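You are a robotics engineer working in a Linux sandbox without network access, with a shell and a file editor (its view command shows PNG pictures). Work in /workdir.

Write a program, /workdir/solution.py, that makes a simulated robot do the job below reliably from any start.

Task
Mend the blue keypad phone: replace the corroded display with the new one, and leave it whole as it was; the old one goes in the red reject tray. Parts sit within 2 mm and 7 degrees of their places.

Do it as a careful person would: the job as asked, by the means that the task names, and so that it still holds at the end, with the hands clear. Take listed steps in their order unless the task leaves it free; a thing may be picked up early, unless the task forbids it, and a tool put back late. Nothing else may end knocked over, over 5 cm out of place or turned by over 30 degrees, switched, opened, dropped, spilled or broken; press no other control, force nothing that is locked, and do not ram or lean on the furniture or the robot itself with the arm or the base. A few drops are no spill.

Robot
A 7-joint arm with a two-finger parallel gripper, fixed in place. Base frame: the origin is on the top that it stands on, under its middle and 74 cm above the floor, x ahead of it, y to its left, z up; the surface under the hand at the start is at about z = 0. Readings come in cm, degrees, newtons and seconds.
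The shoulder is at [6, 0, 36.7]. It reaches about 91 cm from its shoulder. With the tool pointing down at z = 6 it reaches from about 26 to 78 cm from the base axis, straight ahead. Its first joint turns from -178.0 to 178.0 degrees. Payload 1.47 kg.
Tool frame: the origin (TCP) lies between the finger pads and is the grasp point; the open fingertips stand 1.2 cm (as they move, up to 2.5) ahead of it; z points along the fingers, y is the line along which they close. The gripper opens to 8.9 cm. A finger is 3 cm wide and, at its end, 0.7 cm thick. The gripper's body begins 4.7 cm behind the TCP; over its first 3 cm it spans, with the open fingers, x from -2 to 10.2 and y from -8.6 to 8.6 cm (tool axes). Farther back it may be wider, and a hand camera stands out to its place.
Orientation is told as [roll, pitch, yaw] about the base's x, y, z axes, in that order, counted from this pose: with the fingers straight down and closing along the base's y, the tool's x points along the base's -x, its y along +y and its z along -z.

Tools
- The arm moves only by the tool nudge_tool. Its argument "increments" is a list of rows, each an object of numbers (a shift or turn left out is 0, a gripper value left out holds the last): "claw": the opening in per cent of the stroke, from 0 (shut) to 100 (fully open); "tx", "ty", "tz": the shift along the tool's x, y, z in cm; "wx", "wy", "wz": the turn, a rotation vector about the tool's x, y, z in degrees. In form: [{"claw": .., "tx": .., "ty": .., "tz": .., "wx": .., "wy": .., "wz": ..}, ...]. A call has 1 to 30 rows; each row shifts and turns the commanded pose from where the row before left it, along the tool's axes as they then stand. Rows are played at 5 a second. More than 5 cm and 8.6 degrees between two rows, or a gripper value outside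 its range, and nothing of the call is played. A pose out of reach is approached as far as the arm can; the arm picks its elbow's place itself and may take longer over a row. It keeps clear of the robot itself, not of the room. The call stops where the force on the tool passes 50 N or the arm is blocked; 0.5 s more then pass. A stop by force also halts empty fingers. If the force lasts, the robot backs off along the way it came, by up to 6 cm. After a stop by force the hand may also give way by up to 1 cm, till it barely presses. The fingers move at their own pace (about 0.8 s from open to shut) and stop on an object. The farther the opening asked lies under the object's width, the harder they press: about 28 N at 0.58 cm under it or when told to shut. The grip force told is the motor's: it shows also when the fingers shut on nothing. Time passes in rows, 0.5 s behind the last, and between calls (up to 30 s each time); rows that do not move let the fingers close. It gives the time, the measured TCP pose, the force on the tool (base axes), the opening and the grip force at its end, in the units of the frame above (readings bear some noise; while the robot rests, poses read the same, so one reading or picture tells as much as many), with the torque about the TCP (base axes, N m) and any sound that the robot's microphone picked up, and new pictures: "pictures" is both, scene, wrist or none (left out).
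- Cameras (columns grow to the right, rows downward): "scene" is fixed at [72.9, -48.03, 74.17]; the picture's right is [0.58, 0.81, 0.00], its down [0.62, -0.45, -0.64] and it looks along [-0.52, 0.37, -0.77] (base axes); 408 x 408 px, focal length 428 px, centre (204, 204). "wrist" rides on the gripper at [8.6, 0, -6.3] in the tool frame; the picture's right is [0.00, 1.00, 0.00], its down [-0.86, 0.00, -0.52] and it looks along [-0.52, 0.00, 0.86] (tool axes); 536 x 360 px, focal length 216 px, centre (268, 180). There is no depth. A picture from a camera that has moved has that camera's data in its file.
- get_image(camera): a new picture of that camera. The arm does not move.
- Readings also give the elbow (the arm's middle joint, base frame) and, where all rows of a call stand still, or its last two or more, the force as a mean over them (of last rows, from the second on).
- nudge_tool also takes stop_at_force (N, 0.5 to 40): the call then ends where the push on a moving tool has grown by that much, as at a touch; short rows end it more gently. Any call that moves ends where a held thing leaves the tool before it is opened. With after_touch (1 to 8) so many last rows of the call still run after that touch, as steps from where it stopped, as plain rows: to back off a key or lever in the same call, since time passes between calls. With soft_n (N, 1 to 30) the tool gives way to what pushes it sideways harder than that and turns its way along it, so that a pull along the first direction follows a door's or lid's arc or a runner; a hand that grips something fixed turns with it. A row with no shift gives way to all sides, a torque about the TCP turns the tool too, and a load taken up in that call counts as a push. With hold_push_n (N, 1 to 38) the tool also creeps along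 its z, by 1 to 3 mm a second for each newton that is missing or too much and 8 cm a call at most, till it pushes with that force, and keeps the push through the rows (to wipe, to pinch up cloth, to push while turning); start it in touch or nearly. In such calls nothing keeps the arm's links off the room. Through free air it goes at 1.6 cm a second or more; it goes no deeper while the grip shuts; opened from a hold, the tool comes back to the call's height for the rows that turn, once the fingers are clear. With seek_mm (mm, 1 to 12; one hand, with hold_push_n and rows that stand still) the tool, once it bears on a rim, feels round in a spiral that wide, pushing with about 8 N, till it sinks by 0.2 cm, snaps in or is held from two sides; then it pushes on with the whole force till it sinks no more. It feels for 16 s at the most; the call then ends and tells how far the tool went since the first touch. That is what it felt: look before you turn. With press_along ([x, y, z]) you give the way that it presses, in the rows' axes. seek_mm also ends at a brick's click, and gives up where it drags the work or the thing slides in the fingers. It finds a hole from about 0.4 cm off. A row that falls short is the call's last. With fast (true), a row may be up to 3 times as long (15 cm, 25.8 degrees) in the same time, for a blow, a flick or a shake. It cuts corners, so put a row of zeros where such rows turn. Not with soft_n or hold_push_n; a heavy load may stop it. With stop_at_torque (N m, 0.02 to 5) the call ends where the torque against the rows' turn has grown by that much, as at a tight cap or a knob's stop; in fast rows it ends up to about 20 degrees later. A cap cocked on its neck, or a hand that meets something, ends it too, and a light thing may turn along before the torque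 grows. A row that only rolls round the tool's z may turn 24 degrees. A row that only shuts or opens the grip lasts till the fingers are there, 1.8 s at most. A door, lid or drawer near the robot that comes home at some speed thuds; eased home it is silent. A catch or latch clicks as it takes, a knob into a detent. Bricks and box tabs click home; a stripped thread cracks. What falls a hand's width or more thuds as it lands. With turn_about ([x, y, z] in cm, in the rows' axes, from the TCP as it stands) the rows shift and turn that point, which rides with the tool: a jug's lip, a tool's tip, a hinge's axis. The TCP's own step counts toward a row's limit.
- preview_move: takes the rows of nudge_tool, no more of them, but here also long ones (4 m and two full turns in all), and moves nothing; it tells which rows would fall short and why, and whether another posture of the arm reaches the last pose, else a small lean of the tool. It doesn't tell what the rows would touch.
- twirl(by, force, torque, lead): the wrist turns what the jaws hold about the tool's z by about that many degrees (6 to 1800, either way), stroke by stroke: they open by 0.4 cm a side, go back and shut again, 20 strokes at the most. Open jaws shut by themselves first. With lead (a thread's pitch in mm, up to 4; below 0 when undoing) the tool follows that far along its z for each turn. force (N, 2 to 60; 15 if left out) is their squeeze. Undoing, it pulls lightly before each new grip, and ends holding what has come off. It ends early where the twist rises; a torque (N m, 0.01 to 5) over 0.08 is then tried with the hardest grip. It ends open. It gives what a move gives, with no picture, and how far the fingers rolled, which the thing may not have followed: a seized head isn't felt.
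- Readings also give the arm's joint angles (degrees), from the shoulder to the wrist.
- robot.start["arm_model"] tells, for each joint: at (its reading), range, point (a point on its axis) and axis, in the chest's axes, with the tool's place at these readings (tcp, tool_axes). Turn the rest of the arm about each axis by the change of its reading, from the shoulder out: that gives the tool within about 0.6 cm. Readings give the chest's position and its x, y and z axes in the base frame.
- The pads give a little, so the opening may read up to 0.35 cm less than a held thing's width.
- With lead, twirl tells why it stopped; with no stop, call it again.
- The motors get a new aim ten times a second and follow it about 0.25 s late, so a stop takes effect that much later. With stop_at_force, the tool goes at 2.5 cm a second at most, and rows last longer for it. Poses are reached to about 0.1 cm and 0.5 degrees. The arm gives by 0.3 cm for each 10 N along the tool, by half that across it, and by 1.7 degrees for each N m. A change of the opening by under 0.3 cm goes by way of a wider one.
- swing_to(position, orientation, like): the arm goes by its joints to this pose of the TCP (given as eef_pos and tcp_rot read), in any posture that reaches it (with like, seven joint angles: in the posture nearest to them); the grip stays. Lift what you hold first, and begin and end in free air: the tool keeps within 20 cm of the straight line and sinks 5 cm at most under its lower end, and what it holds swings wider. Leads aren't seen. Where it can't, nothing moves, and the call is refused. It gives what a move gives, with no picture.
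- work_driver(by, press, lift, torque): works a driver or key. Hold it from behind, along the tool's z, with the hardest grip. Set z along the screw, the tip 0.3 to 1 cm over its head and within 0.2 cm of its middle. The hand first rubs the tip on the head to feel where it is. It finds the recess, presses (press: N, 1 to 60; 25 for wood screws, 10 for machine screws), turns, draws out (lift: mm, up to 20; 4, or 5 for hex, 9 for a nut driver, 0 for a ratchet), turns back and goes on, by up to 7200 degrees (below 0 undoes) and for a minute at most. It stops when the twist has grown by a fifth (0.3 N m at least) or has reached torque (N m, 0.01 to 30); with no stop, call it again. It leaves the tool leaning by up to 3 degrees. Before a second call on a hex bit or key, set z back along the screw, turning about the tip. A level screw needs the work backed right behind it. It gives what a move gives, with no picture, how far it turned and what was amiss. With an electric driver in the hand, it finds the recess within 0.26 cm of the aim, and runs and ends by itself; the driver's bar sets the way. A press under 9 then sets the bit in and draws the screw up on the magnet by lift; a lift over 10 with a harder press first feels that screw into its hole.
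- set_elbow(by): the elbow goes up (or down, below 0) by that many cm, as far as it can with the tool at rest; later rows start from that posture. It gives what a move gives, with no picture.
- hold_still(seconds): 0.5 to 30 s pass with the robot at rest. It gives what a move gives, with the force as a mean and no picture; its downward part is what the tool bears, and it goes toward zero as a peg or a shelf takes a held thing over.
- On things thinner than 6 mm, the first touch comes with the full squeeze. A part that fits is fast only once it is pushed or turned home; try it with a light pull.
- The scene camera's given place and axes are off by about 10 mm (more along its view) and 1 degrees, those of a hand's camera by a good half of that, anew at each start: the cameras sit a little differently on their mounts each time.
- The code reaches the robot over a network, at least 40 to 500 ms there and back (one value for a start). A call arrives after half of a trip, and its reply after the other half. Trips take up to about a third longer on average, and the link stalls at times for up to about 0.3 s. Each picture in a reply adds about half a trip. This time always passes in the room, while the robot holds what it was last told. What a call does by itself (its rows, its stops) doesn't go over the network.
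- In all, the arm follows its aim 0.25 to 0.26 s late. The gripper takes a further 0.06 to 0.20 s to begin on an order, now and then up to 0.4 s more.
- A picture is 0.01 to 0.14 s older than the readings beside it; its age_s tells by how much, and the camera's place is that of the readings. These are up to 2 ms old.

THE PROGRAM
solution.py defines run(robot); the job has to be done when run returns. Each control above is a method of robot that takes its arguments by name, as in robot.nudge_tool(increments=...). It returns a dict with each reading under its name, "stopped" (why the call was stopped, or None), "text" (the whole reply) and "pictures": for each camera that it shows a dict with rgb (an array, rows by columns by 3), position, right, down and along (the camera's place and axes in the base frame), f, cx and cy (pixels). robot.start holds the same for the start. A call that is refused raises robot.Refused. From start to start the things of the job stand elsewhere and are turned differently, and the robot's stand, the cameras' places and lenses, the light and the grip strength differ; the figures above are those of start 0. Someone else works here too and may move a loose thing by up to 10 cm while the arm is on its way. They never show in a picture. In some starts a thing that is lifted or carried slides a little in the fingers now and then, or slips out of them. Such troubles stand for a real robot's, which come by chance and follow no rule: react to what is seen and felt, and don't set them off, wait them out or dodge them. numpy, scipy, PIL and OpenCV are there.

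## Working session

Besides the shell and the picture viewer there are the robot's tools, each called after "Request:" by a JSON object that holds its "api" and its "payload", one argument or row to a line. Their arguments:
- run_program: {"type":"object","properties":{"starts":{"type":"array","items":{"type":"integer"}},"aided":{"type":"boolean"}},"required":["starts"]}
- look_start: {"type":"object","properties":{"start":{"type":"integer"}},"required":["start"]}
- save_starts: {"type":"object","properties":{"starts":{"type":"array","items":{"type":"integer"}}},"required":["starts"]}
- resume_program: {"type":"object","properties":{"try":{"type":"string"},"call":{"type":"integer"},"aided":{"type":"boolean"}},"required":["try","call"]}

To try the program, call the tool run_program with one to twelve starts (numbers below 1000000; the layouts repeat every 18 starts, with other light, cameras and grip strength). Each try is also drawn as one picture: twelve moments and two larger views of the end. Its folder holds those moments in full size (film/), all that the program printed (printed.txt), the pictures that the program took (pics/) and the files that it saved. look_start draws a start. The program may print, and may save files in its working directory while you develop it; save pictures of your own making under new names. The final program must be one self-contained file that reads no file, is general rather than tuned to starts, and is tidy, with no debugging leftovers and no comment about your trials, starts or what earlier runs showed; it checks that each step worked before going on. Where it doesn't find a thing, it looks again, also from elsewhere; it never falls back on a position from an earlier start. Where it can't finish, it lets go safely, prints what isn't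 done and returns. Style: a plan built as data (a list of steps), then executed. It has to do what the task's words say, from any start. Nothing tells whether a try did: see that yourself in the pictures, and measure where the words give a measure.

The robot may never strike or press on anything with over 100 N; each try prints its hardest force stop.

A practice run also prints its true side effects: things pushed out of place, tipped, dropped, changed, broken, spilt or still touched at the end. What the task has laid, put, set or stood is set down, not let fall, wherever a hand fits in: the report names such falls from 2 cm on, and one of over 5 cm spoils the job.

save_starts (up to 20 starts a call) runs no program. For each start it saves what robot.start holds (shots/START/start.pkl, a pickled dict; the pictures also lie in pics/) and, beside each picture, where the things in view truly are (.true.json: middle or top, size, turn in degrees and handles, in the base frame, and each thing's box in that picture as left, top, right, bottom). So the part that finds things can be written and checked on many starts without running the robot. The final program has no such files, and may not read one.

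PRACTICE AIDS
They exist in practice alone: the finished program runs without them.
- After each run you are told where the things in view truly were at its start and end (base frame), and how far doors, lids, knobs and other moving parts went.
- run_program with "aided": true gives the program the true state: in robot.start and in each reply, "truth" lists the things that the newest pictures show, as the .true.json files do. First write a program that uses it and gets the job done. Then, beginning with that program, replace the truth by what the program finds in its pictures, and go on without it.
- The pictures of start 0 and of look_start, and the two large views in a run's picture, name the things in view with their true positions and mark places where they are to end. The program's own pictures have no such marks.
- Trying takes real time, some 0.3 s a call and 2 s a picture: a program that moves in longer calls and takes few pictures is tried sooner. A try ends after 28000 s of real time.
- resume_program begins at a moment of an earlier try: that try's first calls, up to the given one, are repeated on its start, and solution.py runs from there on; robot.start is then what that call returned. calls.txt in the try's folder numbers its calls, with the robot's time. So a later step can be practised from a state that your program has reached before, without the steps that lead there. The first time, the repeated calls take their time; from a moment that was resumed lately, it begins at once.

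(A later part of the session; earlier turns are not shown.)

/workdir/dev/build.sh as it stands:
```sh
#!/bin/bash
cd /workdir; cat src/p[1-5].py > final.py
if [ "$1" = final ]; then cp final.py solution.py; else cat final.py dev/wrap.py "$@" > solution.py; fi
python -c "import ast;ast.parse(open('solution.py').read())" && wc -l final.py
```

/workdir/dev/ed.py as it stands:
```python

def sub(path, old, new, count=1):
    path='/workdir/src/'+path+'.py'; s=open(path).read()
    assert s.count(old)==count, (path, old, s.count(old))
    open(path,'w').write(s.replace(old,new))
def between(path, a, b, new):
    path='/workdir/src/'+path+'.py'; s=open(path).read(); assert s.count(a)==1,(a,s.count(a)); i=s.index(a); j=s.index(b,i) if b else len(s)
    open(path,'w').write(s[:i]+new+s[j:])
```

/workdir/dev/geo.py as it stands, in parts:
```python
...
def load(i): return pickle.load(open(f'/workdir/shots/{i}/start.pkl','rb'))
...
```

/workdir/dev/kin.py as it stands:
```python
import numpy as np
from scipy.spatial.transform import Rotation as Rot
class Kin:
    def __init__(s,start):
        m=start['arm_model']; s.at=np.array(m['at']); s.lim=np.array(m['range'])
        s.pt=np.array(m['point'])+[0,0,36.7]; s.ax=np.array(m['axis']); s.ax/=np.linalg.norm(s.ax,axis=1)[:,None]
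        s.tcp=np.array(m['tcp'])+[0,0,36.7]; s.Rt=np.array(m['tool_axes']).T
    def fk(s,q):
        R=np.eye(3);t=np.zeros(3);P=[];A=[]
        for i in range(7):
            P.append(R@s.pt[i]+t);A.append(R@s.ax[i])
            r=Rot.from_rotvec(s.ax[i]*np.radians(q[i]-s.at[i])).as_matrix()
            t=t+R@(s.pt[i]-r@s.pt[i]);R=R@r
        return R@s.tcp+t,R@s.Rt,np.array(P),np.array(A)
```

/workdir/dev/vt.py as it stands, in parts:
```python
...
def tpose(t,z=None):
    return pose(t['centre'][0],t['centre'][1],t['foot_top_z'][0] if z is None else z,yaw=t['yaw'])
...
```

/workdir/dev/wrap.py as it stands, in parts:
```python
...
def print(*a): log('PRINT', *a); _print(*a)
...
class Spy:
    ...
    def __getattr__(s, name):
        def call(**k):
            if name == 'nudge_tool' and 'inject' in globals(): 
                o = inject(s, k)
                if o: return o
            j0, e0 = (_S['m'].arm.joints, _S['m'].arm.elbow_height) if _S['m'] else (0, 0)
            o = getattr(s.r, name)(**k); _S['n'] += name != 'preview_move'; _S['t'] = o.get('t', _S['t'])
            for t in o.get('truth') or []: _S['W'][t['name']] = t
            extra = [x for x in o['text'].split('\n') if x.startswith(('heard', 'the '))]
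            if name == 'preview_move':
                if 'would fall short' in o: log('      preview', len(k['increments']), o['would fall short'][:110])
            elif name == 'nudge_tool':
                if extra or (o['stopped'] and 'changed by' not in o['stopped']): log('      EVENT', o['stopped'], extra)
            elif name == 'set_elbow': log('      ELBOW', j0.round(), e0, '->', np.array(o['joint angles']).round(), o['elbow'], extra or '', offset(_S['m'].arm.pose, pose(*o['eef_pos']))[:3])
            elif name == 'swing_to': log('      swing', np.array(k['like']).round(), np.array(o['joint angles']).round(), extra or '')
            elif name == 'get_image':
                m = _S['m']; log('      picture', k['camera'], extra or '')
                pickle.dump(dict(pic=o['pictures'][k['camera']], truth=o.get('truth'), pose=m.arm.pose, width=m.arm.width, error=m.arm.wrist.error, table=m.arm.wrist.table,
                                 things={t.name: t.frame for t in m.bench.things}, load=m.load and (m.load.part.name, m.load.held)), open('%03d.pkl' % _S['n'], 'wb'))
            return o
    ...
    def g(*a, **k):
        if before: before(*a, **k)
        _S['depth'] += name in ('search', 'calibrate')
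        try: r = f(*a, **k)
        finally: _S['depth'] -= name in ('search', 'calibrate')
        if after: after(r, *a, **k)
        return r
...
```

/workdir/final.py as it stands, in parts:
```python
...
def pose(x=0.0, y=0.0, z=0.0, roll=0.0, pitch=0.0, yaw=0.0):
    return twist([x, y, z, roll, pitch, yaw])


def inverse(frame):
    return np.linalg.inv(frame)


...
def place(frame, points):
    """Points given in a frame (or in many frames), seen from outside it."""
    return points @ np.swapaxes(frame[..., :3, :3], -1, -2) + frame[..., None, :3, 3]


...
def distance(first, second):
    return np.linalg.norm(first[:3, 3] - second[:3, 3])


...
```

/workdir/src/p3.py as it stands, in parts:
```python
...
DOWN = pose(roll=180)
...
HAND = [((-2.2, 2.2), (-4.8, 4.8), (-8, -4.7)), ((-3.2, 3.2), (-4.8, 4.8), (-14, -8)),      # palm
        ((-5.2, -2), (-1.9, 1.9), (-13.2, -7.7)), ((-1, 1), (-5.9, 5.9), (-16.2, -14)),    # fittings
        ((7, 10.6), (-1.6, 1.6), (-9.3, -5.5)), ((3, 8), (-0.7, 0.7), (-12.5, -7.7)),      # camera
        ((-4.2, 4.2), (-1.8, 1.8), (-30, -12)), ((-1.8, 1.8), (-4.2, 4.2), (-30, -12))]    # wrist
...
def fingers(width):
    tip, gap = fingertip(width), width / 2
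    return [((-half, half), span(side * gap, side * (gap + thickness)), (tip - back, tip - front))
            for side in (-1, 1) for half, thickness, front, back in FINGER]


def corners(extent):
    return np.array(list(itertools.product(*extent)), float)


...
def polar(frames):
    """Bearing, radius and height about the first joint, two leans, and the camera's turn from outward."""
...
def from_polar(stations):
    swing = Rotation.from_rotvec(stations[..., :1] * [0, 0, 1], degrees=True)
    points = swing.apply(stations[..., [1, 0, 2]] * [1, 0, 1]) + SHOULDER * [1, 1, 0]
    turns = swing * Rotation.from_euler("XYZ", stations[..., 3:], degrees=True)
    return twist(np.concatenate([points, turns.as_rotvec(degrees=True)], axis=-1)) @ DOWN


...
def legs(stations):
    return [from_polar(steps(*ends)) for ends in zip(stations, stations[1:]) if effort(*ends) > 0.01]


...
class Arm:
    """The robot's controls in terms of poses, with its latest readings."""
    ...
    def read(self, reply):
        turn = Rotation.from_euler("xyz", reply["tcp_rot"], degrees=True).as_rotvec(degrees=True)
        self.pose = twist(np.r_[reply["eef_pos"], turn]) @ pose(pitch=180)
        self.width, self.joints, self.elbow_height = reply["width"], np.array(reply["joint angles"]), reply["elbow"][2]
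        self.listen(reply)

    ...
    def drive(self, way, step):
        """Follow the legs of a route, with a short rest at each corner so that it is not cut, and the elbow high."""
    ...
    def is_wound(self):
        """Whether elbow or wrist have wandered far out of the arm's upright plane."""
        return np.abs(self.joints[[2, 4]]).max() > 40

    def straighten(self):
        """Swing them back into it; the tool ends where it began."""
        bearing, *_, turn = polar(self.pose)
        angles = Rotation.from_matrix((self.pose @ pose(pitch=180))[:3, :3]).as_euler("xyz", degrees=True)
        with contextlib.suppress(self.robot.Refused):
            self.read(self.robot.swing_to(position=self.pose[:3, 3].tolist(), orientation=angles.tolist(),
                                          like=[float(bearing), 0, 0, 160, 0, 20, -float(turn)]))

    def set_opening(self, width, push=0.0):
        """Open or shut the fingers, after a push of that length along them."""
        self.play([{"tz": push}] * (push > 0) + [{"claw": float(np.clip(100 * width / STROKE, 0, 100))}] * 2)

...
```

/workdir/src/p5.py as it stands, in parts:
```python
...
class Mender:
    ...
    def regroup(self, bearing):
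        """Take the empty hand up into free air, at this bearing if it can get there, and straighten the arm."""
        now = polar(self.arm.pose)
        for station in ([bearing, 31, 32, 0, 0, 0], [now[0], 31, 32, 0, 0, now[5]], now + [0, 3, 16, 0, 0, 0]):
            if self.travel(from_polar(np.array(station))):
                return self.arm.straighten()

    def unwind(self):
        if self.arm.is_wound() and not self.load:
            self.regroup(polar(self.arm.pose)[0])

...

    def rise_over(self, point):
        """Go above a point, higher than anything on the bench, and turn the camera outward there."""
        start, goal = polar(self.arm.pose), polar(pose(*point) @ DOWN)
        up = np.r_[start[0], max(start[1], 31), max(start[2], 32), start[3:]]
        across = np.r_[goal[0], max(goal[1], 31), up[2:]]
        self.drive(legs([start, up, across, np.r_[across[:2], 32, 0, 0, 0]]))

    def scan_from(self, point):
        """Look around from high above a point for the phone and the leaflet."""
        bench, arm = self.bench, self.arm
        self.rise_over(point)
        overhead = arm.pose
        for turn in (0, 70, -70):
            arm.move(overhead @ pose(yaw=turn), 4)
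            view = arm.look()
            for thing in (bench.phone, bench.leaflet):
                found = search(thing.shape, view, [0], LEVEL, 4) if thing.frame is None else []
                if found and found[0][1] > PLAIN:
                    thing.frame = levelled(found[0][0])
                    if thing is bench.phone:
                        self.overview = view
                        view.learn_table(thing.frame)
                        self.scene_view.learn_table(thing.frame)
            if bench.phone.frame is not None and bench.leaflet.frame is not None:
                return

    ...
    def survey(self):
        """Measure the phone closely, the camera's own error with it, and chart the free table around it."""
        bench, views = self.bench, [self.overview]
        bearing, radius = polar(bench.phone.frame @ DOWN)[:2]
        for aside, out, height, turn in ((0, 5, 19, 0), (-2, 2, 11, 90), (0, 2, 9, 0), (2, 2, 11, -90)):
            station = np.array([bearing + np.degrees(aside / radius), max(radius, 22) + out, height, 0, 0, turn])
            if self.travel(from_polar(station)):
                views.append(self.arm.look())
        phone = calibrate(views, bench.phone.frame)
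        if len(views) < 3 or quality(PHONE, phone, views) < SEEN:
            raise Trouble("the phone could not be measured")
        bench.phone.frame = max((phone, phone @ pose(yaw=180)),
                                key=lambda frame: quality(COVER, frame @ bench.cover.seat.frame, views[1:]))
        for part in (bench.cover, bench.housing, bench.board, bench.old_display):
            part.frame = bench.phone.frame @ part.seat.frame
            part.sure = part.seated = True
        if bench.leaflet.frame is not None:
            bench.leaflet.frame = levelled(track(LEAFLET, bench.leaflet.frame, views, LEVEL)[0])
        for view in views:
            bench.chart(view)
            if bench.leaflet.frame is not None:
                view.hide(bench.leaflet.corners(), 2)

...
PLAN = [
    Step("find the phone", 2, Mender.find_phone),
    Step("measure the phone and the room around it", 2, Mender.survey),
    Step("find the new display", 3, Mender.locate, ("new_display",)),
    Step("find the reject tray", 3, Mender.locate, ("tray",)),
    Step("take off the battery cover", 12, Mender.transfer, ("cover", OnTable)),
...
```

```bash
cd /workdir/dev; cat t9.py | head -40; cat > t25.py <<'E'
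from t9 import *
from kin import Kin
import os
from scipy.optimize import least_squares as ls
np.set_printoptions(precision=0,suppress=True,linewidth=220)
def ik(K,F,q0):
    def r(q):
        p,R,_,_=K.fk(q); return np.r_[p-F[:3,3],10*Rotation.from_matrix(R.T@F[:3,:3]).as_rotvec(),0.002*(q-q0)]
    return ls(r,q0).x
for i in [1,16,46,106,108,109,124,125,126]:
    s=pickle.load(open('/workdir/shots/%d/start.pkl'%i,'rb'))
    W=lay(i%18); P=tpose(W['blue battery cover'],0)
    class R: start=s
    a=Arm(R); st=polar(a.pose); g=polar(P@DOWN); K=Kin(s)
    loc=lambda p: place(inverse(P),np.array(p,float).reshape(-1,3))
    q0=np.array(s['joint angles'])
    for name,goal in (('same',np.r_[st[:2],max(st[2],32),st[3:]]),('turned',np.r_[st[:2],max(st[2],32),0,0,0]),('over',np.r_[g[0],max(g[1],31),32,0,0,0])):
        F=from_polar(goal); q1=ik(K,F,np.array([goal[0],0,0,150,0,40,-goal[5]]))
        ys=[];zs=[];ey=[];ez=[];dev=[]
        for t in np.linspace(0,1,30):
            p,Rm,PP,_=K.fk(q0+(q1-q0)*t); T=np.eye(4);T[:3,:3]=Rm;T[:3,3]=p
            c=loc(place(T,np.concatenate([corners(e) for e in HAND+fingers(8.9)])))
            ys.append(c[:,1].max()); zs.append(c[:,2].min()); e=loc(PP[3])[0]; ey.append(e[1]); ez.append(e[2]); dev.append(np.linalg.norm(p-(a.pose[:3,3]*(1-t)+F[:3,3]*t)))
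        print(i,name,q0,q1,'hand y0 %.0f max %.0f  zmin %.0f elbow y %.0f z %.0f dev %.0f'%(ys[0],max(ys),min(zs),max(ey),min(ez),max(dev)))
E
python t25.py; python -c "
import pickle;s=pickle.load(open('/workdir/shots/46/start.pkl','rb'));print(s['arm_model']['range'])"; grep -h swing /workdir/runs/0[34]*/log.txt | head -30
```

```text
from vt import *
LEAF={}
def mkbench(i):
    W=lay(i); b=Bench(); c=W['blue battery cover']
    b.phone.frame=tpose(c,0)
    for p in (b.cover,b.housing,b.board,b.old_display): p.frame=b.phone.frame@p.seat.frame; p.sure=p.seated=True
    b.new_display.frame=tpose(W['new display']); b.stand.frame=levelled(b.new_display.frame)
    if 'red reject tray' in W: b.tray.frame=tpose(W['red reject tray'])
    if 'leaflet' in W: b.leaflet.frame=tpose(W['leaflet'],0)@pose(y=-9.65)
    else:
        s,sc,wr=startviews(i); sc.learn_table(b.phone.frame); wr.learn_table(b.phone.frame)
        f=max(search(LEAFLET,sc,[0],LEVEL,4)+search(LEAFLET,wr,[0],LEVEL,4),key=lambda r:r[1]); print('leaf',f[1],offset(b.phone.frame,f[0]))
        b.leaflet.frame=levelled(f[0])
    return b,W
if __name__=='__main__':
  for i in range(18):
    b,W=mkbench(i); part=b.new_display
    for p in (b.cover,b.housing,b.board,b.old_display): p.frame=None
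    ok=[]
    for endwise,side,lean,x,skew in itertools.product((0,1),(0,180),range(-45,46,5),(0,-.8,.8,-1.5,1.5),(0,-8,8)):
        width=(3.8,4.4)[endwise]; tip=-.45 if lean else .15
        anchor=1.5*lean/45; height=tip+(1.5-abs(anchor))*np.sin(np.radians(abs(lean)))
        tool=part.frame@pose(yaw=90*endwise)@pose(x,0,height,yaw=side+skew)@pose(pitch=lean)@DOWN@pose(x=-anchor,z=-fingertip(width))
        w=width+.5+.4*bool(skew)
        if not b.has_room(tool[None],part,w)[0]: continue
        ap=np.array([tool,tool@pose(z=-1.75),tool@BACK,raised(tool,1.2),raised(tool,2.0)])
        if not b.has_room(ap,part,w).all(): continue
        m=[g for g in (0,.3,.6,1,1.5,2) if not collides(ap,HAND+fingers(w),boxes(np.eye(4),PEDESTAL),g).any()][-1]
        ok.append((abs(lean)/15+abs(x)+abs(skew)/4+endwise,endwise,lean,x,skew,round(polar(tool)[5]),m,bool(b.passable(ap[2:3],w,None)[0])))
    ok.sort(); print(i,len(ok),'m>=1:',sum(o[6]>=1 for o in ok),[o[1:] for o in ok[:3]],'|',[o[1:] for o in ok if o[6]>=1][:3])
1 same [-105.  -53.   70.  128.   50.   82.  124.] [-16. -12.  -0. 131.  -0.  61. 163.] hand y0 -20 max -19  zmin 30 elbow y -9 z 56 dev 10
1 turned [-105.  -53.   70.  128.   50.   82.  124.] [-16. -12.  -0. 131.  -0.  61.  -0.] hand y0 -20 max -18  zmin 30 elbow y -9 z 56 dev 10
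1 over [-105.  -53.   70.  128.   50.   82.  124.] [-65. -32.  -0. 147.  -0.  65.  -0.] hand y0 -20 max 10  zmin 30 elbow y -13 z 56 dev 8
16 same [  94.  -38.  -64.  130.  -36.   72. -132.] [  19.  -14.   -0.  133.    0.   61. -161.] hand y0 11 max 11  zmin 31 elbow y -11 z 61 dev 5
16 turned [  94.  -38.  -64.  130.  -36.   72. -132.] [ 19. -14.   0. 133.   0.  61.   0.] hand y0 11 max 13  zmin 31 elbow y -11 z 61 dev 5
16 over [  94.  -38.  -64.  130.  -36.   72. -132.] [ 19. -32.   0. 147.   0.  65.   0.] hand y0 11 max 12  zmin 31 elbow y -14 z 61 dev 4
46 same [-74. -54.  52. 136.  39.  85. 138.] [ -4. -28.   0. 140.   0.  68. 176.] hand y0 31 max 31  zmin 34 elbow y -8 z 57 dev 5
46 turned [-74. -54.  52. 136.  39.  85. 138.] [ -4. -28.   0. 140.   0.  68.   0.] hand y0 31 max 35  zmin 34 elbow y -8 z 57 dev 5
46 over [-74. -54.  52. 136.  39.  85. 138.] [ 43. -32.   0. 147.   0.  65.   0.] hand y0 31 max 31  zmin 31 elbow y -1 z 57 dev 4
106 same [-107.  -51.   71.  128.   48.   79.  122.] [-19. -12.  -0. 130.  -0.  61. 160.] hand y0 -15 max -12  zmin 29 elbow y 9 z 57 dev 9
106 turned [-107.  -51.   71.  128.   48.   79.  122.] [-19. -12.  -0. 130.  -0.  61.  -0.] hand y0 -15 max -13  zmin 29 elbow y 9 z 57 dev 9
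106 over [-107.  -51.   71.  128.   48.   79.  122.] [ 19. -32.  -0. 147.  -0.  64.  -0.] hand y0 -15 max 9  zmin 29 elbow y 10 z 57 dev 8
108 same [  89.  -35.  -68.  131.  -35.   68. -140.] [  11.  -12.   -0.  131.    0.   61. -169.] hand y0 27 max 27  zmin 29 elbow y 10 z 62 dev 6
108 turned [  89.  -35.  -68.  131.  -35.   68. -140.] [ 11. -12.  -0. 131.   0.  61.  -0.] hand y0 27 max 28  zmin 29 elbow y 10 z 62 dev 6
108 over [  89.  -35.  -68.  131.  -35.   68. -140.] [-19. -32.  -0. 147.  -0.  65.  -0.] hand y0 27 max 27  zmin 29 elbow y 14 z 62 dev 4
109 same [-106.  -52.   69.  127.   48.   81.  123.] [-18. -12.  -0. 131.  -0.  61. 162.] hand y0 -19 max -18  zmin 30 elbow y -9 z 56 dev 10
109 turned [-106.  -52.   69.  127.   48.   81.  123.] [-18. -12.  -0. 131.  -0.  61.  -0.] hand y0 -19 max -17  zmin 30 elbow y -9 z 56 dev 10
109 over [-106.  -52.   69.  127.   48.   81.  123.] [-65. -32.  -0. 147.  -0.  65.  -0.] hand y0 -19 max 10  zmin 30 elbow y -13 z 56 dev 7
124 same [ -90.   46.  109.  126.  -44.   78. -142.] [   2.  -10.    0.  129.   -0.   61. -178.] hand y0 0 max 4  zmin 16 elbow y -9 z 58 dev 15
124 turned [ -90.   46.  109.  126.  -44.   78. -142.] [  2. -10.   0. 129.  -0.  61.   0.] hand y0 0 max 5  zmin 15 elbow y -9 z 58 dev 15
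124 over [ -90.   46.  109.  126.  -44.   78. -142.] [ 19. -32.   0. 147.   0.  65.   0.] hand y0 0 max 10  zmin 15 elbow y -7 z 58 dev 15
125 same [  50.  -41.  -43.  138.  -27.   76. -158.] [ -3. -28.  -0. 140.   0.  68. 177.] hand y0 6 max 8  zmin 34 elbow y 10 z 61 dev 2
125 turned [  50.  -41.  -43.  138.  -27.   76. -158.] [ -3. -28.   0. 140.   0.  68.   0.] hand y0 6 max 6  zmin 34 elbow y 10 z 61 dev 2
125 over [  50.  -41.  -43.  138.  -27.   76. -158.] [-12. -32.   0. 147.   0.  65.   0.] hand y0 6 max 10  zmin 31 elbow y 10 z 61 dev 2
126 same [ -71.   42.   87.  120.  -47.   66. -142.] [   4.    1.    0.  117.   -0.   62. -176.] hand y0 22 max 23  zmin 16 elbow y 10 z 58 dev 10
126 turned [ -71.   42.   87.  120.  -47.   66. -142.] [  4.   1.   0. 117.  -0.  62.   0.] hand y0 22 max 25  zmin 16 elbow y 10 z 58 dev 10
126 over [ -71.   42.   87.  120.  -47.   66. -142.] [-19. -31.   0. 147.  -0.  65.   0.] hand y0 22 max 22  zmin 15 elbow y 14 z 58 dev 10
[[-175.0, 175.0], [-116.0, 118.0], [-175.0, 175.0], [-3.0, 181.0], [-175.0, 175.0], [-95.0, 178.0], [-175.0, 175.0]]
[   16 c  5 cpu   6]       swing [ 18.  -7.   0. 150.   0.  37.  -0.] [ 18.  -7.   0. 151.   0.  37.  -0.] 
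[  136 c 71 cpu  27]       swing [  16.    3.    5.  169.   -2.    8. -157.] [   8.    3.   13.  169.   -4.    8. -155.] 
[  164 c 87 cpu  29]       swing [-10.  61.  38.  78.  96. -37. -70.] [ -20.   71.   58.   79.  117.  -65. -100.] 
[  165 c 88 cpu  29]       swing [-13.  63.  44.  79.  88. -41. -65.] [ -20.   71.   58.   79.  117.  -65. -100.] 
[  323 c212 cpu  38]       swing [ -6.  58.  43.  95.  84. -37. -77.] [ -16.   68.   61.   95.  111.  -61. -111.] 
[  353 c235 cpu  39]       swing [-38.  35.  44. 143.  73. -24. -74.] [ -54.   43.   65.  143.  108.  -41. -109.] 
[  378 c253 cpu  42]       swing [-37.  34.  41. 148.  68. -22. -70.] [ -53.   42.   63.  148.  103.  -37. -104.] 
[  404 c272 cpu  44]       swing [-34.  56.  43. 104.  81. -35. -99.] [ -49.   71.   67.  105.  104.  -64. -131.] 
[  405 c273 cpu  44]       swing [-37.  59.  48. 105.  74. -41. -96.] [ -49.   71.   67.  105.  104.  -64. -131.] 
[  410 c278 cpu  45]       swing [-40.  53.  51. 112.  77. -41. -95.] [ -53.   66.   71.  112.  108.  -64. -130.] 
[  414 c282 cpu  46]       swing [ -31.   61.   51.   86.   81.  -47. -106.] [ -41.   74.   69.   86.  109.  -71. -141.] 
[  421 c286 cpu  47]       swing [-24.  61.  43.  76.  92. -42. -22.] [-30.  68.  57.  76. 122. -66. -58.] 
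[  430 c290 cpu  50]       swing [ -28.   67.   49.   76.   81.  -47. -109.] [ -36.   82.   69.   77.  104.  -72. -143.] 
[  464 c314 cpu  52]       swing [-27.  41.  64. 139.  76. -41. -76.] [ -48.   61.   94.  139.  112.  -71. -111.] 
[   40 c 18 cpu  13]       swing [-121.  -10.    0.  178.    0.   12.   89.] [-119.  -11.   -2.  178.   -1.   13.   89.] 
[  132 c 71 cpu  26]       swing [-107.   28.   41.  144.   84.  -18. -112.] [-125.   37.   63.  146.  113.  -36. -140.] 
[  169 c 89 cpu  32]       swing [-144.   14.   30.  149.  118.  -12.  -23.] [-154.   16.   44.  150.  150.  -22.  -54.] 
[  179 c 96 cpu  34]       swing [-164.   16.   46.  153.  101.  -13. -132.] [-176.   19.   62.  153.  136.  -24. -165.] 
[  187 c100 cpu  35]       swing [-142.   14.   28.  149.  121.  -12.  -58.] [-166.   18.   58.  152.  139.  -24.  -72.] 
[  188 c101 cpu  35]       swing [-155.   16.   43.  152.  104.  -13.  -39.] [-173.   22.   66.  153.  130.  -26.  -62.] 
[  188 c102 cpu  35]       swing [-159.   18.   49.  153.   96.  -15.  -29.] [-173.   22.   66.  153.  130.  -26.  -62.] 
[  199 c107 cpu  39]       swing [-164.   16.   46.  153.  102.  -13. -133.] [-176.   18.   61.  153.  137.  -24. -166.] 
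[  208 c111 cpu  41]       swing [-136.   13.   21.  148.  128.  -12.  -35.] [-161.   16.   51.  150.  145.  -23.  -48.] 
[  209 c112 cpu  41]       swing [-151.   15.   39.  150.  110.  -13.  -15.] [-165.   18.   57.  151.  140.  -24.  -43.] 
[  220 c117 cpu  45]       swing [-164.   16.   46.  153.  101.  -13. -132.] [-176.   18.   62.  153.  136.  -24. -165.] 
[  226 c121 cpu  46]       swing [-170.   15.   30.  147.  119.  -13. -141.] [-176.   16.   38.  147.  154.  -22. -175.] 
[  234 c126 cpu  50]       swing [-158.   14.   39.  151.  111.  -12. -143.] [-174.   18.   58.  152.  140.  -23. -169.] 
[  241 c130 cpu  51]       swing [-140.   13.   25.  149.  124.  -12.  -61.] [-146.   14.   32.  149.  159.  -21.  -95.] 
[  251 c135 cpu  54]       swing [-163.   16.   45.  153.  103.  -13. -134.] [-175.   18.   60.  153.  138.  -24. -167.] 
[  259 c139 cpu  55]       swing [-136.   13.   20.  148.  128.  -12.  -35.] [-158.   16.   47.  150.  148.  -22.  -52.] 
```

```bash
cd /workdir/dev; cp -r ../src src_v5; cat > /tmp/e.py <<'E'
from ed import *
between('p3','    def straighten(self):','    def set_opening','''    def straighten(self, goal):
        """Swing them back into it, with the tool ending at a goal; tells whether the arm could."""
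        bearing, *_, turn = polar(goal)
        angles = Rotation.from_matrix((goal @ pose(pitch=180))[:3, :3]).as_euler("xyz", degrees=True)
        with contextlib.suppress(self.robot.Refused):
            self.read(self.robot.swing_to(position=goal[:3, 3].tolist(), orientation=angles.tolist(),
                                          like=[float(bearing), 0, 0, 160, 0, 20, -float(turn)]))
        return distance(self.pose, goal) < 1 and not self.is_wound()

''')
sub('p5','return self.arm.straighten()','return self.arm.straighten(self.arm.pose)')
between('p5','    def rise_over(self, point):','    def scan_from','''    def rise_over(self, point):
        """Go above a point, higher than anything on the bench, with the arm straight and the camera outward."""
        arm, start, goal = self.arm, polar(self.arm.pose), polar(pose(*point) @ DOWN)
        over = np.r_[goal[0], max(goal[1], 31), 32, 0, 0, 0]
        self.drive(legs([start, np.r_[start[0], max(start[1], 31), max(start[2], 32), start[3:]]]))
        if not (arm.is_wound() and arm.straighten(from_polar(over))):
            up = polar(arm.pose)
            self.drive(legs([up, np.r_[over[:2], up[2:]], over]))

''')
sub('p5','''        bench, views = self.bench, [self.overview]
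        bearing''','''        bench, views = self.bench, [self.overview]
        self.unwind()
        bearing''')
E
PYTHONPATH=. python /tmp/e.py
cat > short.py <<'E'
del PLAN[2:]
E
sed -i "s/            o = getattr(s.r, name)(\*\*k); _S/            try: o = getattr(s.r, name)(**k)\n            except s.r.Refused as e: log('      REFUSED', name, e); raise\n            _S/" wrap.py; grep -n -A3 "try: o" wrap.py; ./build.sh dev/short.py
```

```text
26:            try: o = getattr(s.r, name)(**k)
27-            except s.r.Refused as e: log('      REFUSED', name, e); raise
28-            _S['n'] += name != 'preview_move'; _S['t'] = o.get('t', _S['t'])
29-            for t in o.get('truth') or []: _S['W'][t['name']] = t
1572 final.py
```

Request:
{"api": "run_program", "payload": {
  "starts": [46,124,126,108,106],
  "aided": true
}}

```text
start 46: the program ran to its end; ended at 27 s after 18 calls; force stops 0; side effects: none; picture: runs/044_start46/film.png
truly, at the start (base frame, cm): new display middle [18.1, 2.0, 1.6], turned -104.0 degrees; phone fascia middle [24.7, 17.7, 2.2], turned -135.0 degrees; grey inner housing middle [24.7, 17.7, 2.7], turned -135.0 degrees; blue battery cover middle [24.7, 17.7, 3.7], turned -135.0 degrees; tray top [37.7, 37.6, 0.4], turned -112.0 degrees; leaflet middle [40.6, 1.9, 13.3], turned -135.0 degrees; small parts board middle [18.1, 2.0, 0.7], turned -104.0 degrees
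truly, at the end (base frame, cm): new display middle [18.1, 2.0, 1.6], turned -104.0 degrees; phone fascia middle [24.7, 17.7, 2.2], turned -135.0 degrees; grey inner housing middle [24.7, 17.7, 2.7], turned -135.0 degrees; blue battery cover middle [24.7, 17.7, 3.7], turned -135.0 degrees; tray top [37.7, 37.6, 0.4], turned -112.0 degrees; small parts board middle [18.1, 2.0, 0.7], turned -104.0 degrees; red reject tray middle [37.7, 37.6, 1.0], turned -112.0 degrees; leaflet middle [40.6, 1.9, 13.3], turned -135.0 degrees
Done: find the phone.
Done: measure the phone and the room around it.

start 124: the program ran to its end; ended at 33 s after 19 calls; force stops 0; side effects: none; picture: runs/044_start124/film.png
truly, at the start (base frame, cm): new display middle [56.5, 7.8, 1.6], turned -32.0 degrees; phone fascia middle [35.0, 10.0, 2.2], turned 0.0 degrees; grey inner housing middle [35.0, 10.0, 2.7], turned 0.0 degrees; blue battery cover middle [35.0, 10.0, 3.7], turned 0.0 degrees; tray top [16.5, 14.2, 0.4], turned 15.0 degrees; small parts board middle [56.5, 7.8, 0.7], turned -32.0 degrees; leaflet middle [35.0, 32.4, 13.3], turned 0.0 degrees
truly, at the end (base frame, cm): new display middle [56.5, 7.8, 1.6], turned -32.0 degrees; phone fascia middle [35.0, 10.0, 2.2], turned 0.0 degrees; grey inner housing middle [35.0, 10.0, 2.7], turned 0.0 degrees; blue battery cover middle [35.0, 10.0, 3.7], turned 0.0 degrees; tray top [16.5, 14.2, 0.4], turned 15.0 degrees; leaflet middle [35.0, 32.4, 13.3], turned 0.0 degrees; red reject tray middle [16.5, 14.2, 1.0], turned 15.0 degrees; small parts board middle [56.5, 7.8, 0.7], turned -32.0 degrees
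Done: find the phone.
Done: measure the phone and the room around it.

start 126: the program ran to its end; ended at 33 s after 19 calls; force stops 0; side effects: none; picture: runs/044_start126/film.png
truly, at the start (base frame, cm): new display middle [54.2, -9.5, 1.6], turned 17.0 degrees; phone fascia middle [35.0, -10.0, 2.2], turned 0.0 degrees; grey inner housing middle [35.0, -10.0, 2.7], turned 0.0 degrees; blue battery cover middle [35.0, -10.0, 3.7], turned 0.0 degrees; tray top [16.5, -15.5, 0.4], turned -7.0 degrees; leaflet middle [36.0, 11.2, 13.3], turned 0.0 degrees; small parts board middle [54.2, -9.5, 0.7], turned 17.0 degrees
truly, at the end (base frame, cm): new display middle [54.2, -9.5, 1.6], turned 17.0 degrees; phone fascia middle [35.0, -10.0, 2.2], turned 0.0 degrees; grey inner housing middle [35.0, -10.0, 2.7], turned 0.0 degrees; blue battery cover middle [35.0, -10.0, 3.7], turned 0.0 degrees; tray top [16.5, -15.5, 0.4], turned -7.0 degrees; small parts board middle [54.2, -9.5, 0.7], turned 17.0 degrees; leaflet middle [36.0, 11.2, 13.3], turned 0.0 degrees; red reject tray middle [16.5, -15.5, 1.0], turned -7.0 degrees
Done: find the phone.
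Done: measure the phone and the room around it.

start 108: the program ran to its end; ended at 31 s after 19 calls; force stops 0; side effects: none; picture: runs/044_start108/film.png
truly, at the start (base frame, cm): new display middle [54.2, -9.5, 1.6], turned 17.0 degrees; phone fascia middle [35.0, -10.0, 2.2], turned 0.0 degrees; grey inner housing middle [35.0, -10.0, 2.7], turned 0.0 degrees; blue battery cover middle [35.0, -10.0, 3.7], turned 0.0 degrees; tray top [16.5, -15.5, 0.4], turned -7.0 degrees; leaflet middle [36.0, 11.2, 13.3], turned 0.0 degrees; small parts board middle [54.2, -9.5, 0.7], turned 17.0 degrees
truly, at the end (base frame, cm): new display middle [54.2, -9.5, 1.6], turned 17.0 degrees; phone fascia middle [35.0, -10.0, 2.2], turned 0.0 degrees; grey inner housing middle [35.0, -10.0, 2.7], turned 0.0 degrees; blue battery cover middle [35.0, -10.0, 3.7], turned 0.0 degrees; tray top [16.5, -15.5, 0.4], turned -7.0 degrees; leaflet middle [36.0, 11.2, 13.3], turned 0.0 degrees; small parts board middle [54.2, -9.5, 0.7], turned 17.0 degrees; red reject tray middle [16.5, -15.5, 1.0], turned -7.0 degrees
Done: find the phone.
Done: measure the phone and the room around it.

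start 106: the program ran to its end; ended at 30 s after 19 calls; force stops 0; side effects: none; picture: runs/044_start106/film.png
truly, at the start (base frame, cm): new display middle [56.5, 7.8, 1.6], turned -32.0 degrees; phone fascia middle [35.0, 10.0, 2.2], turned 0.0 degrees; grey inner housing middle [35.0, 10.0, 2.7], turned 0.0 degrees; blue battery cover middle [35.0, 10.0, 3.7], turned 0.0 degrees; tray top [16.5, 14.2, 0.4], turned 15.0 degrees; small parts board middle [56.5, 7.8, 0.7], turned -32.0 degrees
truly, at the end (base frame, cm): new display middle [56.5, 7.8, 1.6], turned -32.0 degrees; phone fascia middle [35.0, 10.0, 2.2], turned 0.0 degrees; grey inner housing middle [35.0, 10.0, 2.7], turned 0.0 degrees; blue battery cover middle [35.0, 10.0, 3.7], turned 0.0 degrees; tray top [16.5, 14.2, 0.4], turned 15.0 degrees; leaflet middle [35.0, 32.4, 13.3], turned 0.0 degrees; red reject tray middle [16.5, 14.2, 1.0], turned 15.0 degrees; small parts board middle [56.5, 7.8, 0.7], turned -32.0 degrees
Done: find the phone.
Done: measure the phone and the room around it.
```

```bash
cd /workdir; for r in runs/044_*; do echo == $r; grep "swing\|REFUSED\|ELBOW\|joints\|preview\|EVENT" $r/log.txt | cut -c1-250; done; cat runs/044_start124/calls.txt | cut -c1-200 | head
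```

```text
== runs/044_start106
[    5 c  1 cpu   4]       joints [-107.  -50.   69.  127.   46.   81.  122.]
[    8 c  2 cpu   4]       swing [ 16.   0.   0. 160.   0.  20.  -0.] [ 15. -31.   0. 147.   0.  65.  -0.] 
[   15 c  5 cpu   8]       joints [ 17. -10.   3. 153.   1.  37.  -1.]
[   20 c  8 cpu   8]       joints [ 21.   1.  -4. 161.  -0.  18. -90.]
[   24 c 11 cpu   8]       joints [ 28.   6.  -8. 160.   3.  13.  -2.]
[   29 c 14 cpu   8]       joints [ 37.   1. -13. 161.   2.  18.  88.]
== runs/044_start108
[    6 c  1 cpu   5]       joints [  88.  -36.  -66.  129.  -34.   71. -141.]
[    9 c  2 cpu   5]       swing [-19.   0.   0. 160.   0.  20.  -0.] [-18. -32.  -1. 147.  -0.  64.   0.] 
[   16 c  5 cpu   9]       joints [-18.  -8.  -1. 151.  -0.  37.   0.]
[   21 c  8 cpu   9]       joints [-16.   3.  -6. 158.   0.  19. -90.]
[   26 c 11 cpu   9]       joints [ -4.   8. -13. 158.   6.  14.  -4.]
[   30 c 14 cpu   9]       joints [  9.   3. -23. 158.   4.  19.  87.]
== runs/044_start124
[    6 c  1 cpu   5]       joints [ -90.   46.  110.  126.  -44.   78. -142.]
[   10 c  2 cpu   5]       swing [ 20.   0.   0. 160.   0.  20.  -0.] [ 19. -29.   0. 145.   0.  64.   0.] 
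[   17 c  5 cpu   9]       joints [ 19.  -8.   1. 151.   0.  37.  -0.]
[   22 c  8 cpu   9]       joints [ 20.   3.  -4. 159.   1.  19. -91.]
[   27 c 11 cpu   9]       joints [ 29.   8.  -9. 159.   5.  14.  -4.]
[   32 c 14 cpu   9]       joints [ 41.   3. -18. 159.   4.  19.  87.]
== runs/044_start126
[    6 c  1 cpu   5]       joints [ -76.   39.   96.  114.  -40.   75. -146.]
[   10 c  2 cpu   5]       swing [-17.   0.   0. 160.   0.  20.  -0.] [-16. -31.  -0. 147.  -0.  65.   0.] 
[   17 c  5 cpu   9]       joints [-17.  -5.  -2. 149.  -0.  37.  -0.]
[   22 c  8 cpu   9]       joints [-18.   5.  -5. 156.   2.  19. -91.]
[   28 c 11 cpu   9]       joints [ -5.  10. -13. 156.   8.  15.  -6.]
[   33 c 14 cpu   9]       joints [ 11.   5. -25. 156.   8.  20.  84.]
== runs/044_start46
[    0 c  0 cpu   5]       joints [-74. -54.  52. 136.  39.  85. 138.]
[    8 c  1 cpu   5]       swing [ 48.   0.   0. 160.   0.  20.  -0.] [ 47. -32.   1. 147.   0.  64.  -1.] 
[   15 c  4 cpu   9]       joints [ 43. -16.   0. 159.   0.  38.  -0.]
[   19 c  7 cpu   9]       joints [ 52.  -4. -13. 167.  -3.  17. -88.]
[   23 c 10 cpu   9]       joints [ 51.   2.  -7. 167.   1.  11.  -1.]
[   27 c 13 cpu   9]       joints [ 50.  -4.  -2. 167.  -1.  17.  91.]
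1 5.6 s nudge_tool
2 9.8 s swing_to
3 10.8 s nudge_tool
4 11.0 s get_image
5 15.5 s preview_move
6 17.1 s nudge_tool
7 17.3 s get_image
8 17.9 s preview_move
9 20.1 s nudge_tool
10 22.3 s nudge_tool
```

```bash
cd /workdir; grep -n "Trying again" runs/041_start{45,63}/log.txt | cut -c1-200; n=$(grep -n "did not get where" runs/041_start45/log.txt | head -1 | cut -d: -f1); sed -n "$((n-22)),$((n+22))p" runs/041_start45/log.txt | cut -c1-230
```

```text
runs/041_start45/log.txt:157:[  298 c156 cpu  81] PRINT Trying again: the hand did not get where it was sent.
runs/041_start63/log.txt:144:[  268 c127 cpu  56] PRINT Trying again: the hand did not get where it was sent.
runs/041_start63/log.txt:150:[  275 c130 cpu  56] PRINT Trying again: the hand did not get where it was sent.
runs/041_start63/log.txt:185:[  410 c172 cpu 110] PRINT Trying again: the hand did not get where it was sent.
runs/041_start63/log.txt:246:[  496 c218 cpu 116] PRINT Trying again: the circuit board has slid too far in the fingers.
runs/041_start63/log.txt:308:[  582 c269 cpu 123] PRINT Trying again: the fingers did not close on the battery cover.
[  202 c123 cpu  38]       picture wrist 
[  202 c123 cpu  39]     track corroded display 1 q 1.07 (-18.45 -5.39 0.46 yaw -0.1 tilt 0.4) from (-18.43 -5.41 0.45 yaw 0.1 tilt 0.0) TRUE (-18.36 -5.44 0.40 yaw 0.2 tilt 0)
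[  202 c123 cpu  39]     noted corroded display (-18.41 -5.39 0.40 yaw -0.1 tilt 0.0) TRUE (-18.36 -5.44 0.40 yaw 0.2 tilt 0)
[  202 c123 cpu  39] PRINT Done: put the corroded display in the reject tray.
[  202 c123 cpu  47]       preview 25 row 23, 24, 25 (row 23: joint 1, 6 at its end (1 is at the shoulder); short by 1.8 cm and 4.0 degrees; another
[  202 c123 cpu  51]       preview 24 row 22, 23, 24 (row 22: joint 1, 6 at its end (1 is at the shoulder); short by 0.8 cm and 2.0 degrees; another
[  202 c123 cpu  54]       preview 25 row 16 (row 16: the arm would meet the robot's body; short by 2.0 cm and 9.0 degrees; another posture of the a
[  202 c123 cpu  55]       preview 25 row 23, 24, 25 (row 23: joint 1, 6 at its end (1 is at the shoulder); short by 4.7 cm and 7.0 degrees; another
[  202 c123 cpu  74]   choose new display InPhone ((3.8, -0.45, 0, 0, False, 35, 0, False, 3.3333333333333335), 4.8, 'psi -106', 'OnTable')
[  249 c129 cpu  74]       joints [  7.  12. -51. 170.  80.  44.   2.]
[  249 c130 cpu  74]       picture wrist 
[  249 c130 cpu  74]     track new display 1 q 0.86 (16.09 15.59 1.29 yaw 10.9 tilt 0.8) from (16.07 15.65 1.27 yaw 10.3 tilt 0.0) TRUE (16.14 15.55 1.30 yaw 10.2 tilt 0)
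[  249 c130 cpu  74]     noted new display (16.01 15.56 1.27 yaw 10.7 tilt 0.0) TRUE (16.14 15.55 1.30 yaw 10.2 tilt 0)
[  253 c132 cpu  74]     feel False F 2.5 miss [ 0.11 -0.09  0.15] None
[  257 c136 cpu  74]     reach_in False [-0.01  0.03 -0.04 -0.09 -0.1  -0.12]
[  258 c137 cpu  74]     opening 3.1999999999999997 3.79
[  288 c149 cpu  80]       joints [ 141.   48.  -49.  150.   19.   -4. -106.]
[  288 c149 cpu  80]   carried to (-12.00 -15.00 0.00 yaw -35.0 tilt 0.0) at (-11.94 -15.03 3.56 yaw -34.7 tilt 0.2)
[  290 c150 cpu  80]     feel True F 2.5 miss [-0.09 -0.02  0.42] (-12.10 -15.03 0.42 yaw -34.7 tilt 0.1)
[  294 c153 cpu  80]       picture wrist 
[  294 c153 cpu  81]     track new display 1 q 1.01 (-12.08 -15.04 0.02 yaw -35.1 tilt 0.7) from (-12.10 -15.03 0.42 yaw -34.7 tilt 0.1) TRUE (-11.96 -15.17 0.00 yaw -35.8 tilt 0)
[  294 c153 cpu  81]     noted new display (-12.08 -15.04 0.00 yaw -35.2 tilt 0.0) TRUE (-11.96 -15.17 0.00 yaw -35.8 tilt 0)
[  298 c156 cpu  81] PRINT Trying again: the hand did not get where it was sent.
[  298 c156 cpu  81]       preview 7 row 2, 3, 4, 5, 6, 7 (row 2: joint 1 at its end (1 is at the shoulder); short by 2.9 cm and 14.0 degrees; anot
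[  298 c156 cpu  81]       preview 12 row 8, 9, 10, 11, 12 (row 8: the arm would meet the robot's body; short by 0.4 cm and 0.0 degrees; another pos
[  298 c156 cpu  81]       preview 13 row 2, 3, 4, 5, 6, 7, 8, 9, 10, 11, 12, 13 (row 2: joint 1 at its end (1 is at the shoulder); short by 3.8 cm 
[  298 c156 cpu  81]       preview 7 row 2, 3, 4, 5, 6, 7 (row 2: joint 1 at its end (1 is at the shoulder); short by 2.9 cm and 14.0 degrees; anot
[  298 c156 cpu  81]       preview 6 row 2, 3, 4, 5, 6 (row 2: joint 1 at its end (1 is at the shoulder); short by 4.0 cm and 5.0 degrees; another 
[  298 c156 cpu  81]       preview 8 row 4, 5, 6, 7, 8 (row 4: the arm would meet the robot's body; short by 0.4 cm and 0.0 degrees; another postur
[  298 c156 cpu  81]       preview 9 row 2, 3, 4, 5, 6, 7, 8, 9 (row 2: joint 1 at its end (1 is at the shoulder); short by 3.8 cm and 0.0 degrees;
[  298 c156 cpu  81]       preview 6 row 2, 3, 4, 5, 6 (row 2: joint 1 at its end (1 is at the shoulder); short by 4.0 cm and 5.0 degrees; another 
[  298 c156 cpu  81]       preview 6 row 2, 3, 4, 5, 6 (row 2: joint 1 at its end (1 is at the shoulder); short by 3.9 cm and 0.0 degrees; another 
[  298 c156 cpu  81]       preview 7 row 2, 3, 4, 5, 6 (row 2: joint 1 at its end (1 is at the shoulder); short by 4.0 cm and 0.0 degrees; another 
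[  298 c156 cpu  81]       preview 10 row 2, 3, 4, 5, 6, 7 (row 2: joint 1 at its end (1 is at the shoulder); short by 4.0 cm and 0.0 degrees; anoth
[  298 c156 cpu  81]       preview 6 row 2, 3, 4, 5, 6 (row 2: joint 1 at its end (1 is at the shoulder); short by 3.9 cm and 0.0 degrees; another 
[  298 c156 cpu  83]   choose new display InPhone ((3.8, 0.15, 0, 0, False, 0, 0, False, 0.0), 4.8, 'psi -56', 'InPhone')
[  308 c160 cpu  83]       joints [123.  39. -51. 136.  62.  34.  12.]
[  308 c161 cpu  83]       picture wrist 
[  308 c161 cpu  83]     track new display 1 q 0.89 (-11.91 -15.13 -0.15 yaw -35.5 tilt 0.3) from (-12.08 -15.04 0.00 yaw -35.2 tilt 0.0) TRUE (-11.96 -15.17 0.00 yaw -35.8 tilt 0)
[  308 c161 cpu  83]     noted new display (-11.97 -15.09 0.00 yaw -35.5 tilt 0.0) TRUE (-11.96 -15.17 0.00 yaw -35.8 tilt 0)
[  312 c163 cpu  83]     feel False F 2.5 miss [0.01 0.03 0.06] None
[  316 c167 cpu  84]     reach_in False [ 0.01  0.05  0.05  0.5   0.2  -0.02]
[  318 c168 cpu  84]     opening 3.1999999999999997 3.81
[  325 c172 cpu  84]       joints [108.  24. -49. 158.  71.  19. -53.]
[  325 c172 cpu  84]   carried to (-3.00 0.00 2.00 yaw -0.0 tilt 0.0) at (-2.99 -0.09 3.35 yaw 0.0 tilt 0.2)
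```

```bash
cd /workdir; for n in $(grep -n "did not get where" runs/041_start63/log.txt | cut -d: -f1); do sed -n "$((n-14)),$((n+8))p" runs/041_start63/log.txt | cut -c1-230; echo ......; done
```

```text
[  234 c115 cpu  45]     noted reject tray (-18.80 -5.34 0.00 yaw -179.8 tilt 0.0) TRUE (-18.38 -5.40 0.00 yaw 0.4 tilt 0)
[  239 c116 cpu  45]     feel True F 2.5 miss [-0.05  0.09  0.07] (-18.47 -5.30 0.47 yaw 0.2 tilt 0.1)
[  242 c119 cpu  45]       picture wrist 
[  242 c119 cpu  45]     track corroded display 1 q 1.10 (-18.39 -5.39 0.38 yaw -0.1 tilt 0.4) from (-18.47 -5.30 0.47 yaw 0.2 tilt 0.1) TRUE (-18.38 -5.40 0.40 yaw 0.4 tilt 0)
[  242 c119 cpu  45]     noted corroded display (-18.40 -5.39 0.40 yaw -0.1 tilt 0.0) TRUE (-18.38 -5.40 0.40 yaw 0.4 tilt 0)
[  242 c119 cpu  45] PRINT Done: put the corroded display in the reject tray.
[  242 c119 cpu  50]       preview 24 row 16, 22, 23, 24 (row 16: the arm would meet the robot's body; short by 4.3 cm and 17.0 degrees; another pos
[  242 c119 cpu  51]       preview 19 row 13, 14 (row 13: the arm would meet the robot's body; short by 3.3 cm and 31.0 degrees; another posture of 
[  242 c119 cpu  52]       preview 24 row 16, 17, 18 (row 16: the arm would meet the robot's body; short by 1.1 cm and 4.0 degrees; another posture 
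[  242 c119 cpu  55]   choose new display InPhone ((3.8, -0.45, 0, 0, False, -35, 0, False, 3.3333333333333335), 4.8, 'psi 74', 'OnTable')
[  265 c124 cpu  55]       joints [ -74.    8.   26.  172.   73.   32. -176.]
[  265 c125 cpu  55]       picture wrist 
[  265 c125 cpu  56]     track new display 1 q 1.11 (16.00 15.65 1.21 yaw 10.4 tilt 0.3) from (16.04 15.69 1.27 yaw 10.3 tilt 0.0) TRUE (16.07 15.68 1.30 yaw 10.4 tilt 0)
[  265 c125 cpu  56]     noted new display (16.00 15.65 1.27 yaw 10.4 tilt 0.0) TRUE (16.07 15.68 1.30 yaw 10.4 tilt 0)
[  268 c127 cpu  56] PRINT Trying again: the hand did not get where it was sent.
[  268 c127 cpu  56]       preview 6 row 4 (row 4: the arm would meet the robot's body; short by 1.5 cm and 13.0 degrees; another posture of the ar
[  268 c127 cpu  56]       preview 7 row 5 (row 5: the arm would meet the robot's body; short by 0.2 cm and 3.0 degrees; another posture of the arm
[  268 c127 cpu  56]       preview 8 row 5 (row 5: the arm would meet the robot's body; short by 0.0 cm and 7.0 degrees; another posture of the arm
[  268 c127 cpu  56]       preview 7 row 4 (row 4: the arm would meet the robot's body; short by 0.7 cm and 3.0 degrees; another posture of the arm
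[  274 c129 cpu  56]       EVENT stopped in row 6: the arm was blocked (arm near the robot's body); the commanded pose is now the measured one []
[  275 c130 cpu  56] PRINT Trying again: the hand did not get where it was sent.
[  283 c133 cpu  57]       joints [ -66.   -8.   50.  173.   27.   14. -134.]
[  285 c135 cpu  57]       picture wrist 
......
[  242 c119 cpu  50]       preview 24 row 16, 22, 23, 24 (row 16: the arm would meet the robot's body; short by 4.3 cm and 17.0 degrees; another pos
[  242 c119 cpu  51]       preview 19 row 13, 14 (row 13: the arm would meet the robot's body; short by 3.3 cm and 31.0 degrees; another posture of 
[  242 c119 cpu  52]       preview 24 row 16, 17, 18 (row 16: the arm would meet the robot's body; short by 1.1 cm and 4.0 degrees; another posture 
[  242 c119 cpu  55]   choose new display InPhone ((3.8, -0.45, 0, 0, False, -35, 0, False, 3.3333333333333335), 4.8, 'psi 74', 'OnTable')
[  265 c124 cpu  55]       joints [ -74.    8.   26.  172.   73.   32. -176.]
[  265 c125 cpu  55]       picture wrist 
[  265 c125 cpu  56]     track new display 1 q 1.11 (16.00 15.65 1.21 yaw 10.4 tilt 0.3) from (16.04 15.69 1.27 yaw 10.3 tilt 0.0) TRUE (16.07 15.68 1.30 yaw 10.4 tilt 0)
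[  265 c125 cpu  56]     noted new display (16.00 15.65 1.27 yaw 10.4 tilt 0.0) TRUE (16.07 15.68 1.30 yaw 10.4 tilt 0)
[  268 c127 cpu  56] PRINT Trying again: the hand did not get where it was sent.
[  268 c127 cpu  56]       preview 6 row 4 (row 4: the arm would meet the robot's body; short by 1.5 cm and 13.0 degrees; another posture of the ar
[  268 c127 cpu  56]       preview 7 row 5 (row 5: the arm would meet the robot's body; short by 0.2 cm and 3.0 degrees; another posture of the arm
[  268 c127 cpu  56]       preview 8 row 5 (row 5: the arm would meet the robot's body; short by 0.0 cm and 7.0 degrees; another posture of the arm
[  268 c127 cpu  56]       preview 7 row 4 (row 4: the arm would meet the robot's body; short by 0.7 cm and 3.0 degrees; another posture of the arm
[  274 c129 cpu  56]       EVENT stopped in row 6: the arm was blocked (arm near the robot's body); the commanded pose is now the measured one []
[  275 c130 cpu  56] PRINT Trying again: the hand did not get where it was sent.
[  283 c133 cpu  57]       joints [ -66.   -8.   50.  173.   27.   14. -134.]
[  285 c135 cpu  57]       picture wrist 
[  285 c135 cpu  57]   look_at (16.00 15.65 1.27 yaw 135.4 tilt 0.0) 10 ('(17.38 22.64 9.95 yaw -134.6 tilt 0.3)', 'psi 115')
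[  285 c135 cpu  58]     search new display 1.17 (16.04 15.67 1.08 yaw 10.4 tilt 0.6) 1.16 (15.94 15.69 1.34 yaw 10.4 tilt 5.3) 1.15 (16.08 15.65 0.93 yaw 9.0 tilt 6.2) TRUE (16.07 15.68 1.30 yaw 10.4 tilt 0)
[  306 c143 cpu  60]       joints [-55.  -9.  43. 174.  27.  14. 141.]
[  308 c145 cpu  60]       picture wrist 
[  308 c145 cpu  60]   look_at (16.04 15.67 1.08 yaw 135.4 tilt 0.0) 10 ('(15.99 21.33 10.00 yaw -44.3 tilt 0.1)', 'psi -158')
[  308 c145 cpu  61]     search new display 1.13 (15.99 15.67 1.22 yaw 10.7 tilt 2.7) 0.76 (15.60 16.26 0.20 yaw -7.7 tilt 18.7) TRUE (16.07 15.68 1.30 yaw 10.4 tilt 0)
......
[  357 c149 cpu 100]       joints [-53.   7.   8. 171.  78.  34.   3.]
[  357 c150 cpu 100]       picture wrist 
[  357 c150 cpu 100]     track new display 1 q 0.84 (15.97 15.79 1.28 yaw 11.9 tilt 0.8) from (16.00 15.69 1.27 yaw 10.2 tilt 0.0) TRUE (16.07 15.68 1.30 yaw 10.4 tilt 0)
[  357 c150 cpu 101]     noted new display (15.90 15.77 1.27 yaw 12.0 tilt 0.0) TRUE (16.07 15.68 1.30 yaw 10.4 tilt 0)
[  362 c152 cpu 101]     feel False F 2.5 miss [0.08 0.04 0.14] None
[  363 c153 cpu 101]     reach_in False [-0.05 -0.07 -0.02 -0.07  0.2  -0.09]
[  365 c154 cpu 101]     opening 3.1999999999999997 3.84
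[  370 c156 cpu 105]       preview 23 row 23 (row 23: joint 7 at its end (1 is at the shoulder); short by 0.8 cm and 7.0 degrees; another posture of
[  398 c165 cpu 109]       joints [ 139.   48.  -48.  149.   23.   -5. -110.]
[  398 c165 cpu 109]   carried to (-12.00 -15.00 0.00 yaw -35.0 tilt 0.0) at (-12.04 -14.95 3.51 yaw -35.1 tilt 0.2)
[  401 c166 cpu 109]     feel True F 2.5 miss [ 0.08 -0.02  0.43] (-11.91 -15.01 0.43 yaw -35.1 tilt 0.4)
[  405 c169 cpu 109]       picture wrist 
[  405 c169 cpu 109]     track new display 1 q 0.98 (-11.97 -15.01 0.01 yaw -35.4 tilt 0.2) from (-11.91 -15.01 0.43 yaw -35.1 tilt 0.4) TRUE (-11.95 -14.98 0.00 yaw -35.6 tilt 0)
[  405 c169 cpu 109]     noted new display (-11.99 -14.99 0.00 yaw -35.3 tilt 0.0) TRUE (-11.95 -14.98 0.00 yaw -35.6 tilt 0)
[  410 c172 cpu 110] PRINT Trying again: the hand did not get where it was sent.
[  410 c172 cpu 110]       preview 7 row 2, 3, 4, 5, 6, 7 (row 2: joint 1 at its end (1 is at the shoulder); short by 2.9 cm and 14.0 degrees; anot
[  410 c172 cpu 110]       preview 12 row 9, 10, 11, 12 (row 9: the arm would meet the robot's body; short by 4.0 cm and 0.0 degrees; another postur
[  410 c172 cpu 110]       preview 13 row 2, 3, 4, 5, 6, 7, 8, 9, 10, 11, 12, 13 (row 2: joint 1 at its end (1 is at the shoulder); short by 4.0 cm 
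[  410 c172 cpu 110]       preview 7 row 2, 3, 4, 5, 6, 7 (row 2: joint 1 at its end (1 is at the shoulder); short by 2.9 cm and 14.0 degrees; anot
[  410 c172 cpu 110]       preview 6 row 2, 3, 4, 5, 6 (row 2: joint 1 at its end (1 is at the shoulder); short by 3.9 cm and 5.0 degrees; another 
[  410 c172 cpu 110]       preview 8 row 5, 6, 7, 8 (row 5: the arm would meet the robot's body; short by 3.9 cm and 0.0 degrees; another posture o
[  410 c172 cpu 110]       preview 9 row 2, 3, 4, 5, 6, 7, 8, 9 (row 2: joint 1 at its end (1 is at the shoulder); short by 4.0 cm and 0.0 degrees;
[  410 c172 cpu 110]       preview 6 row 2, 3, 4, 5, 6 (row 2: joint 1 at its end (1 is at the shoulder); short by 3.9 cm and 5.0 degrees; another 
......
```

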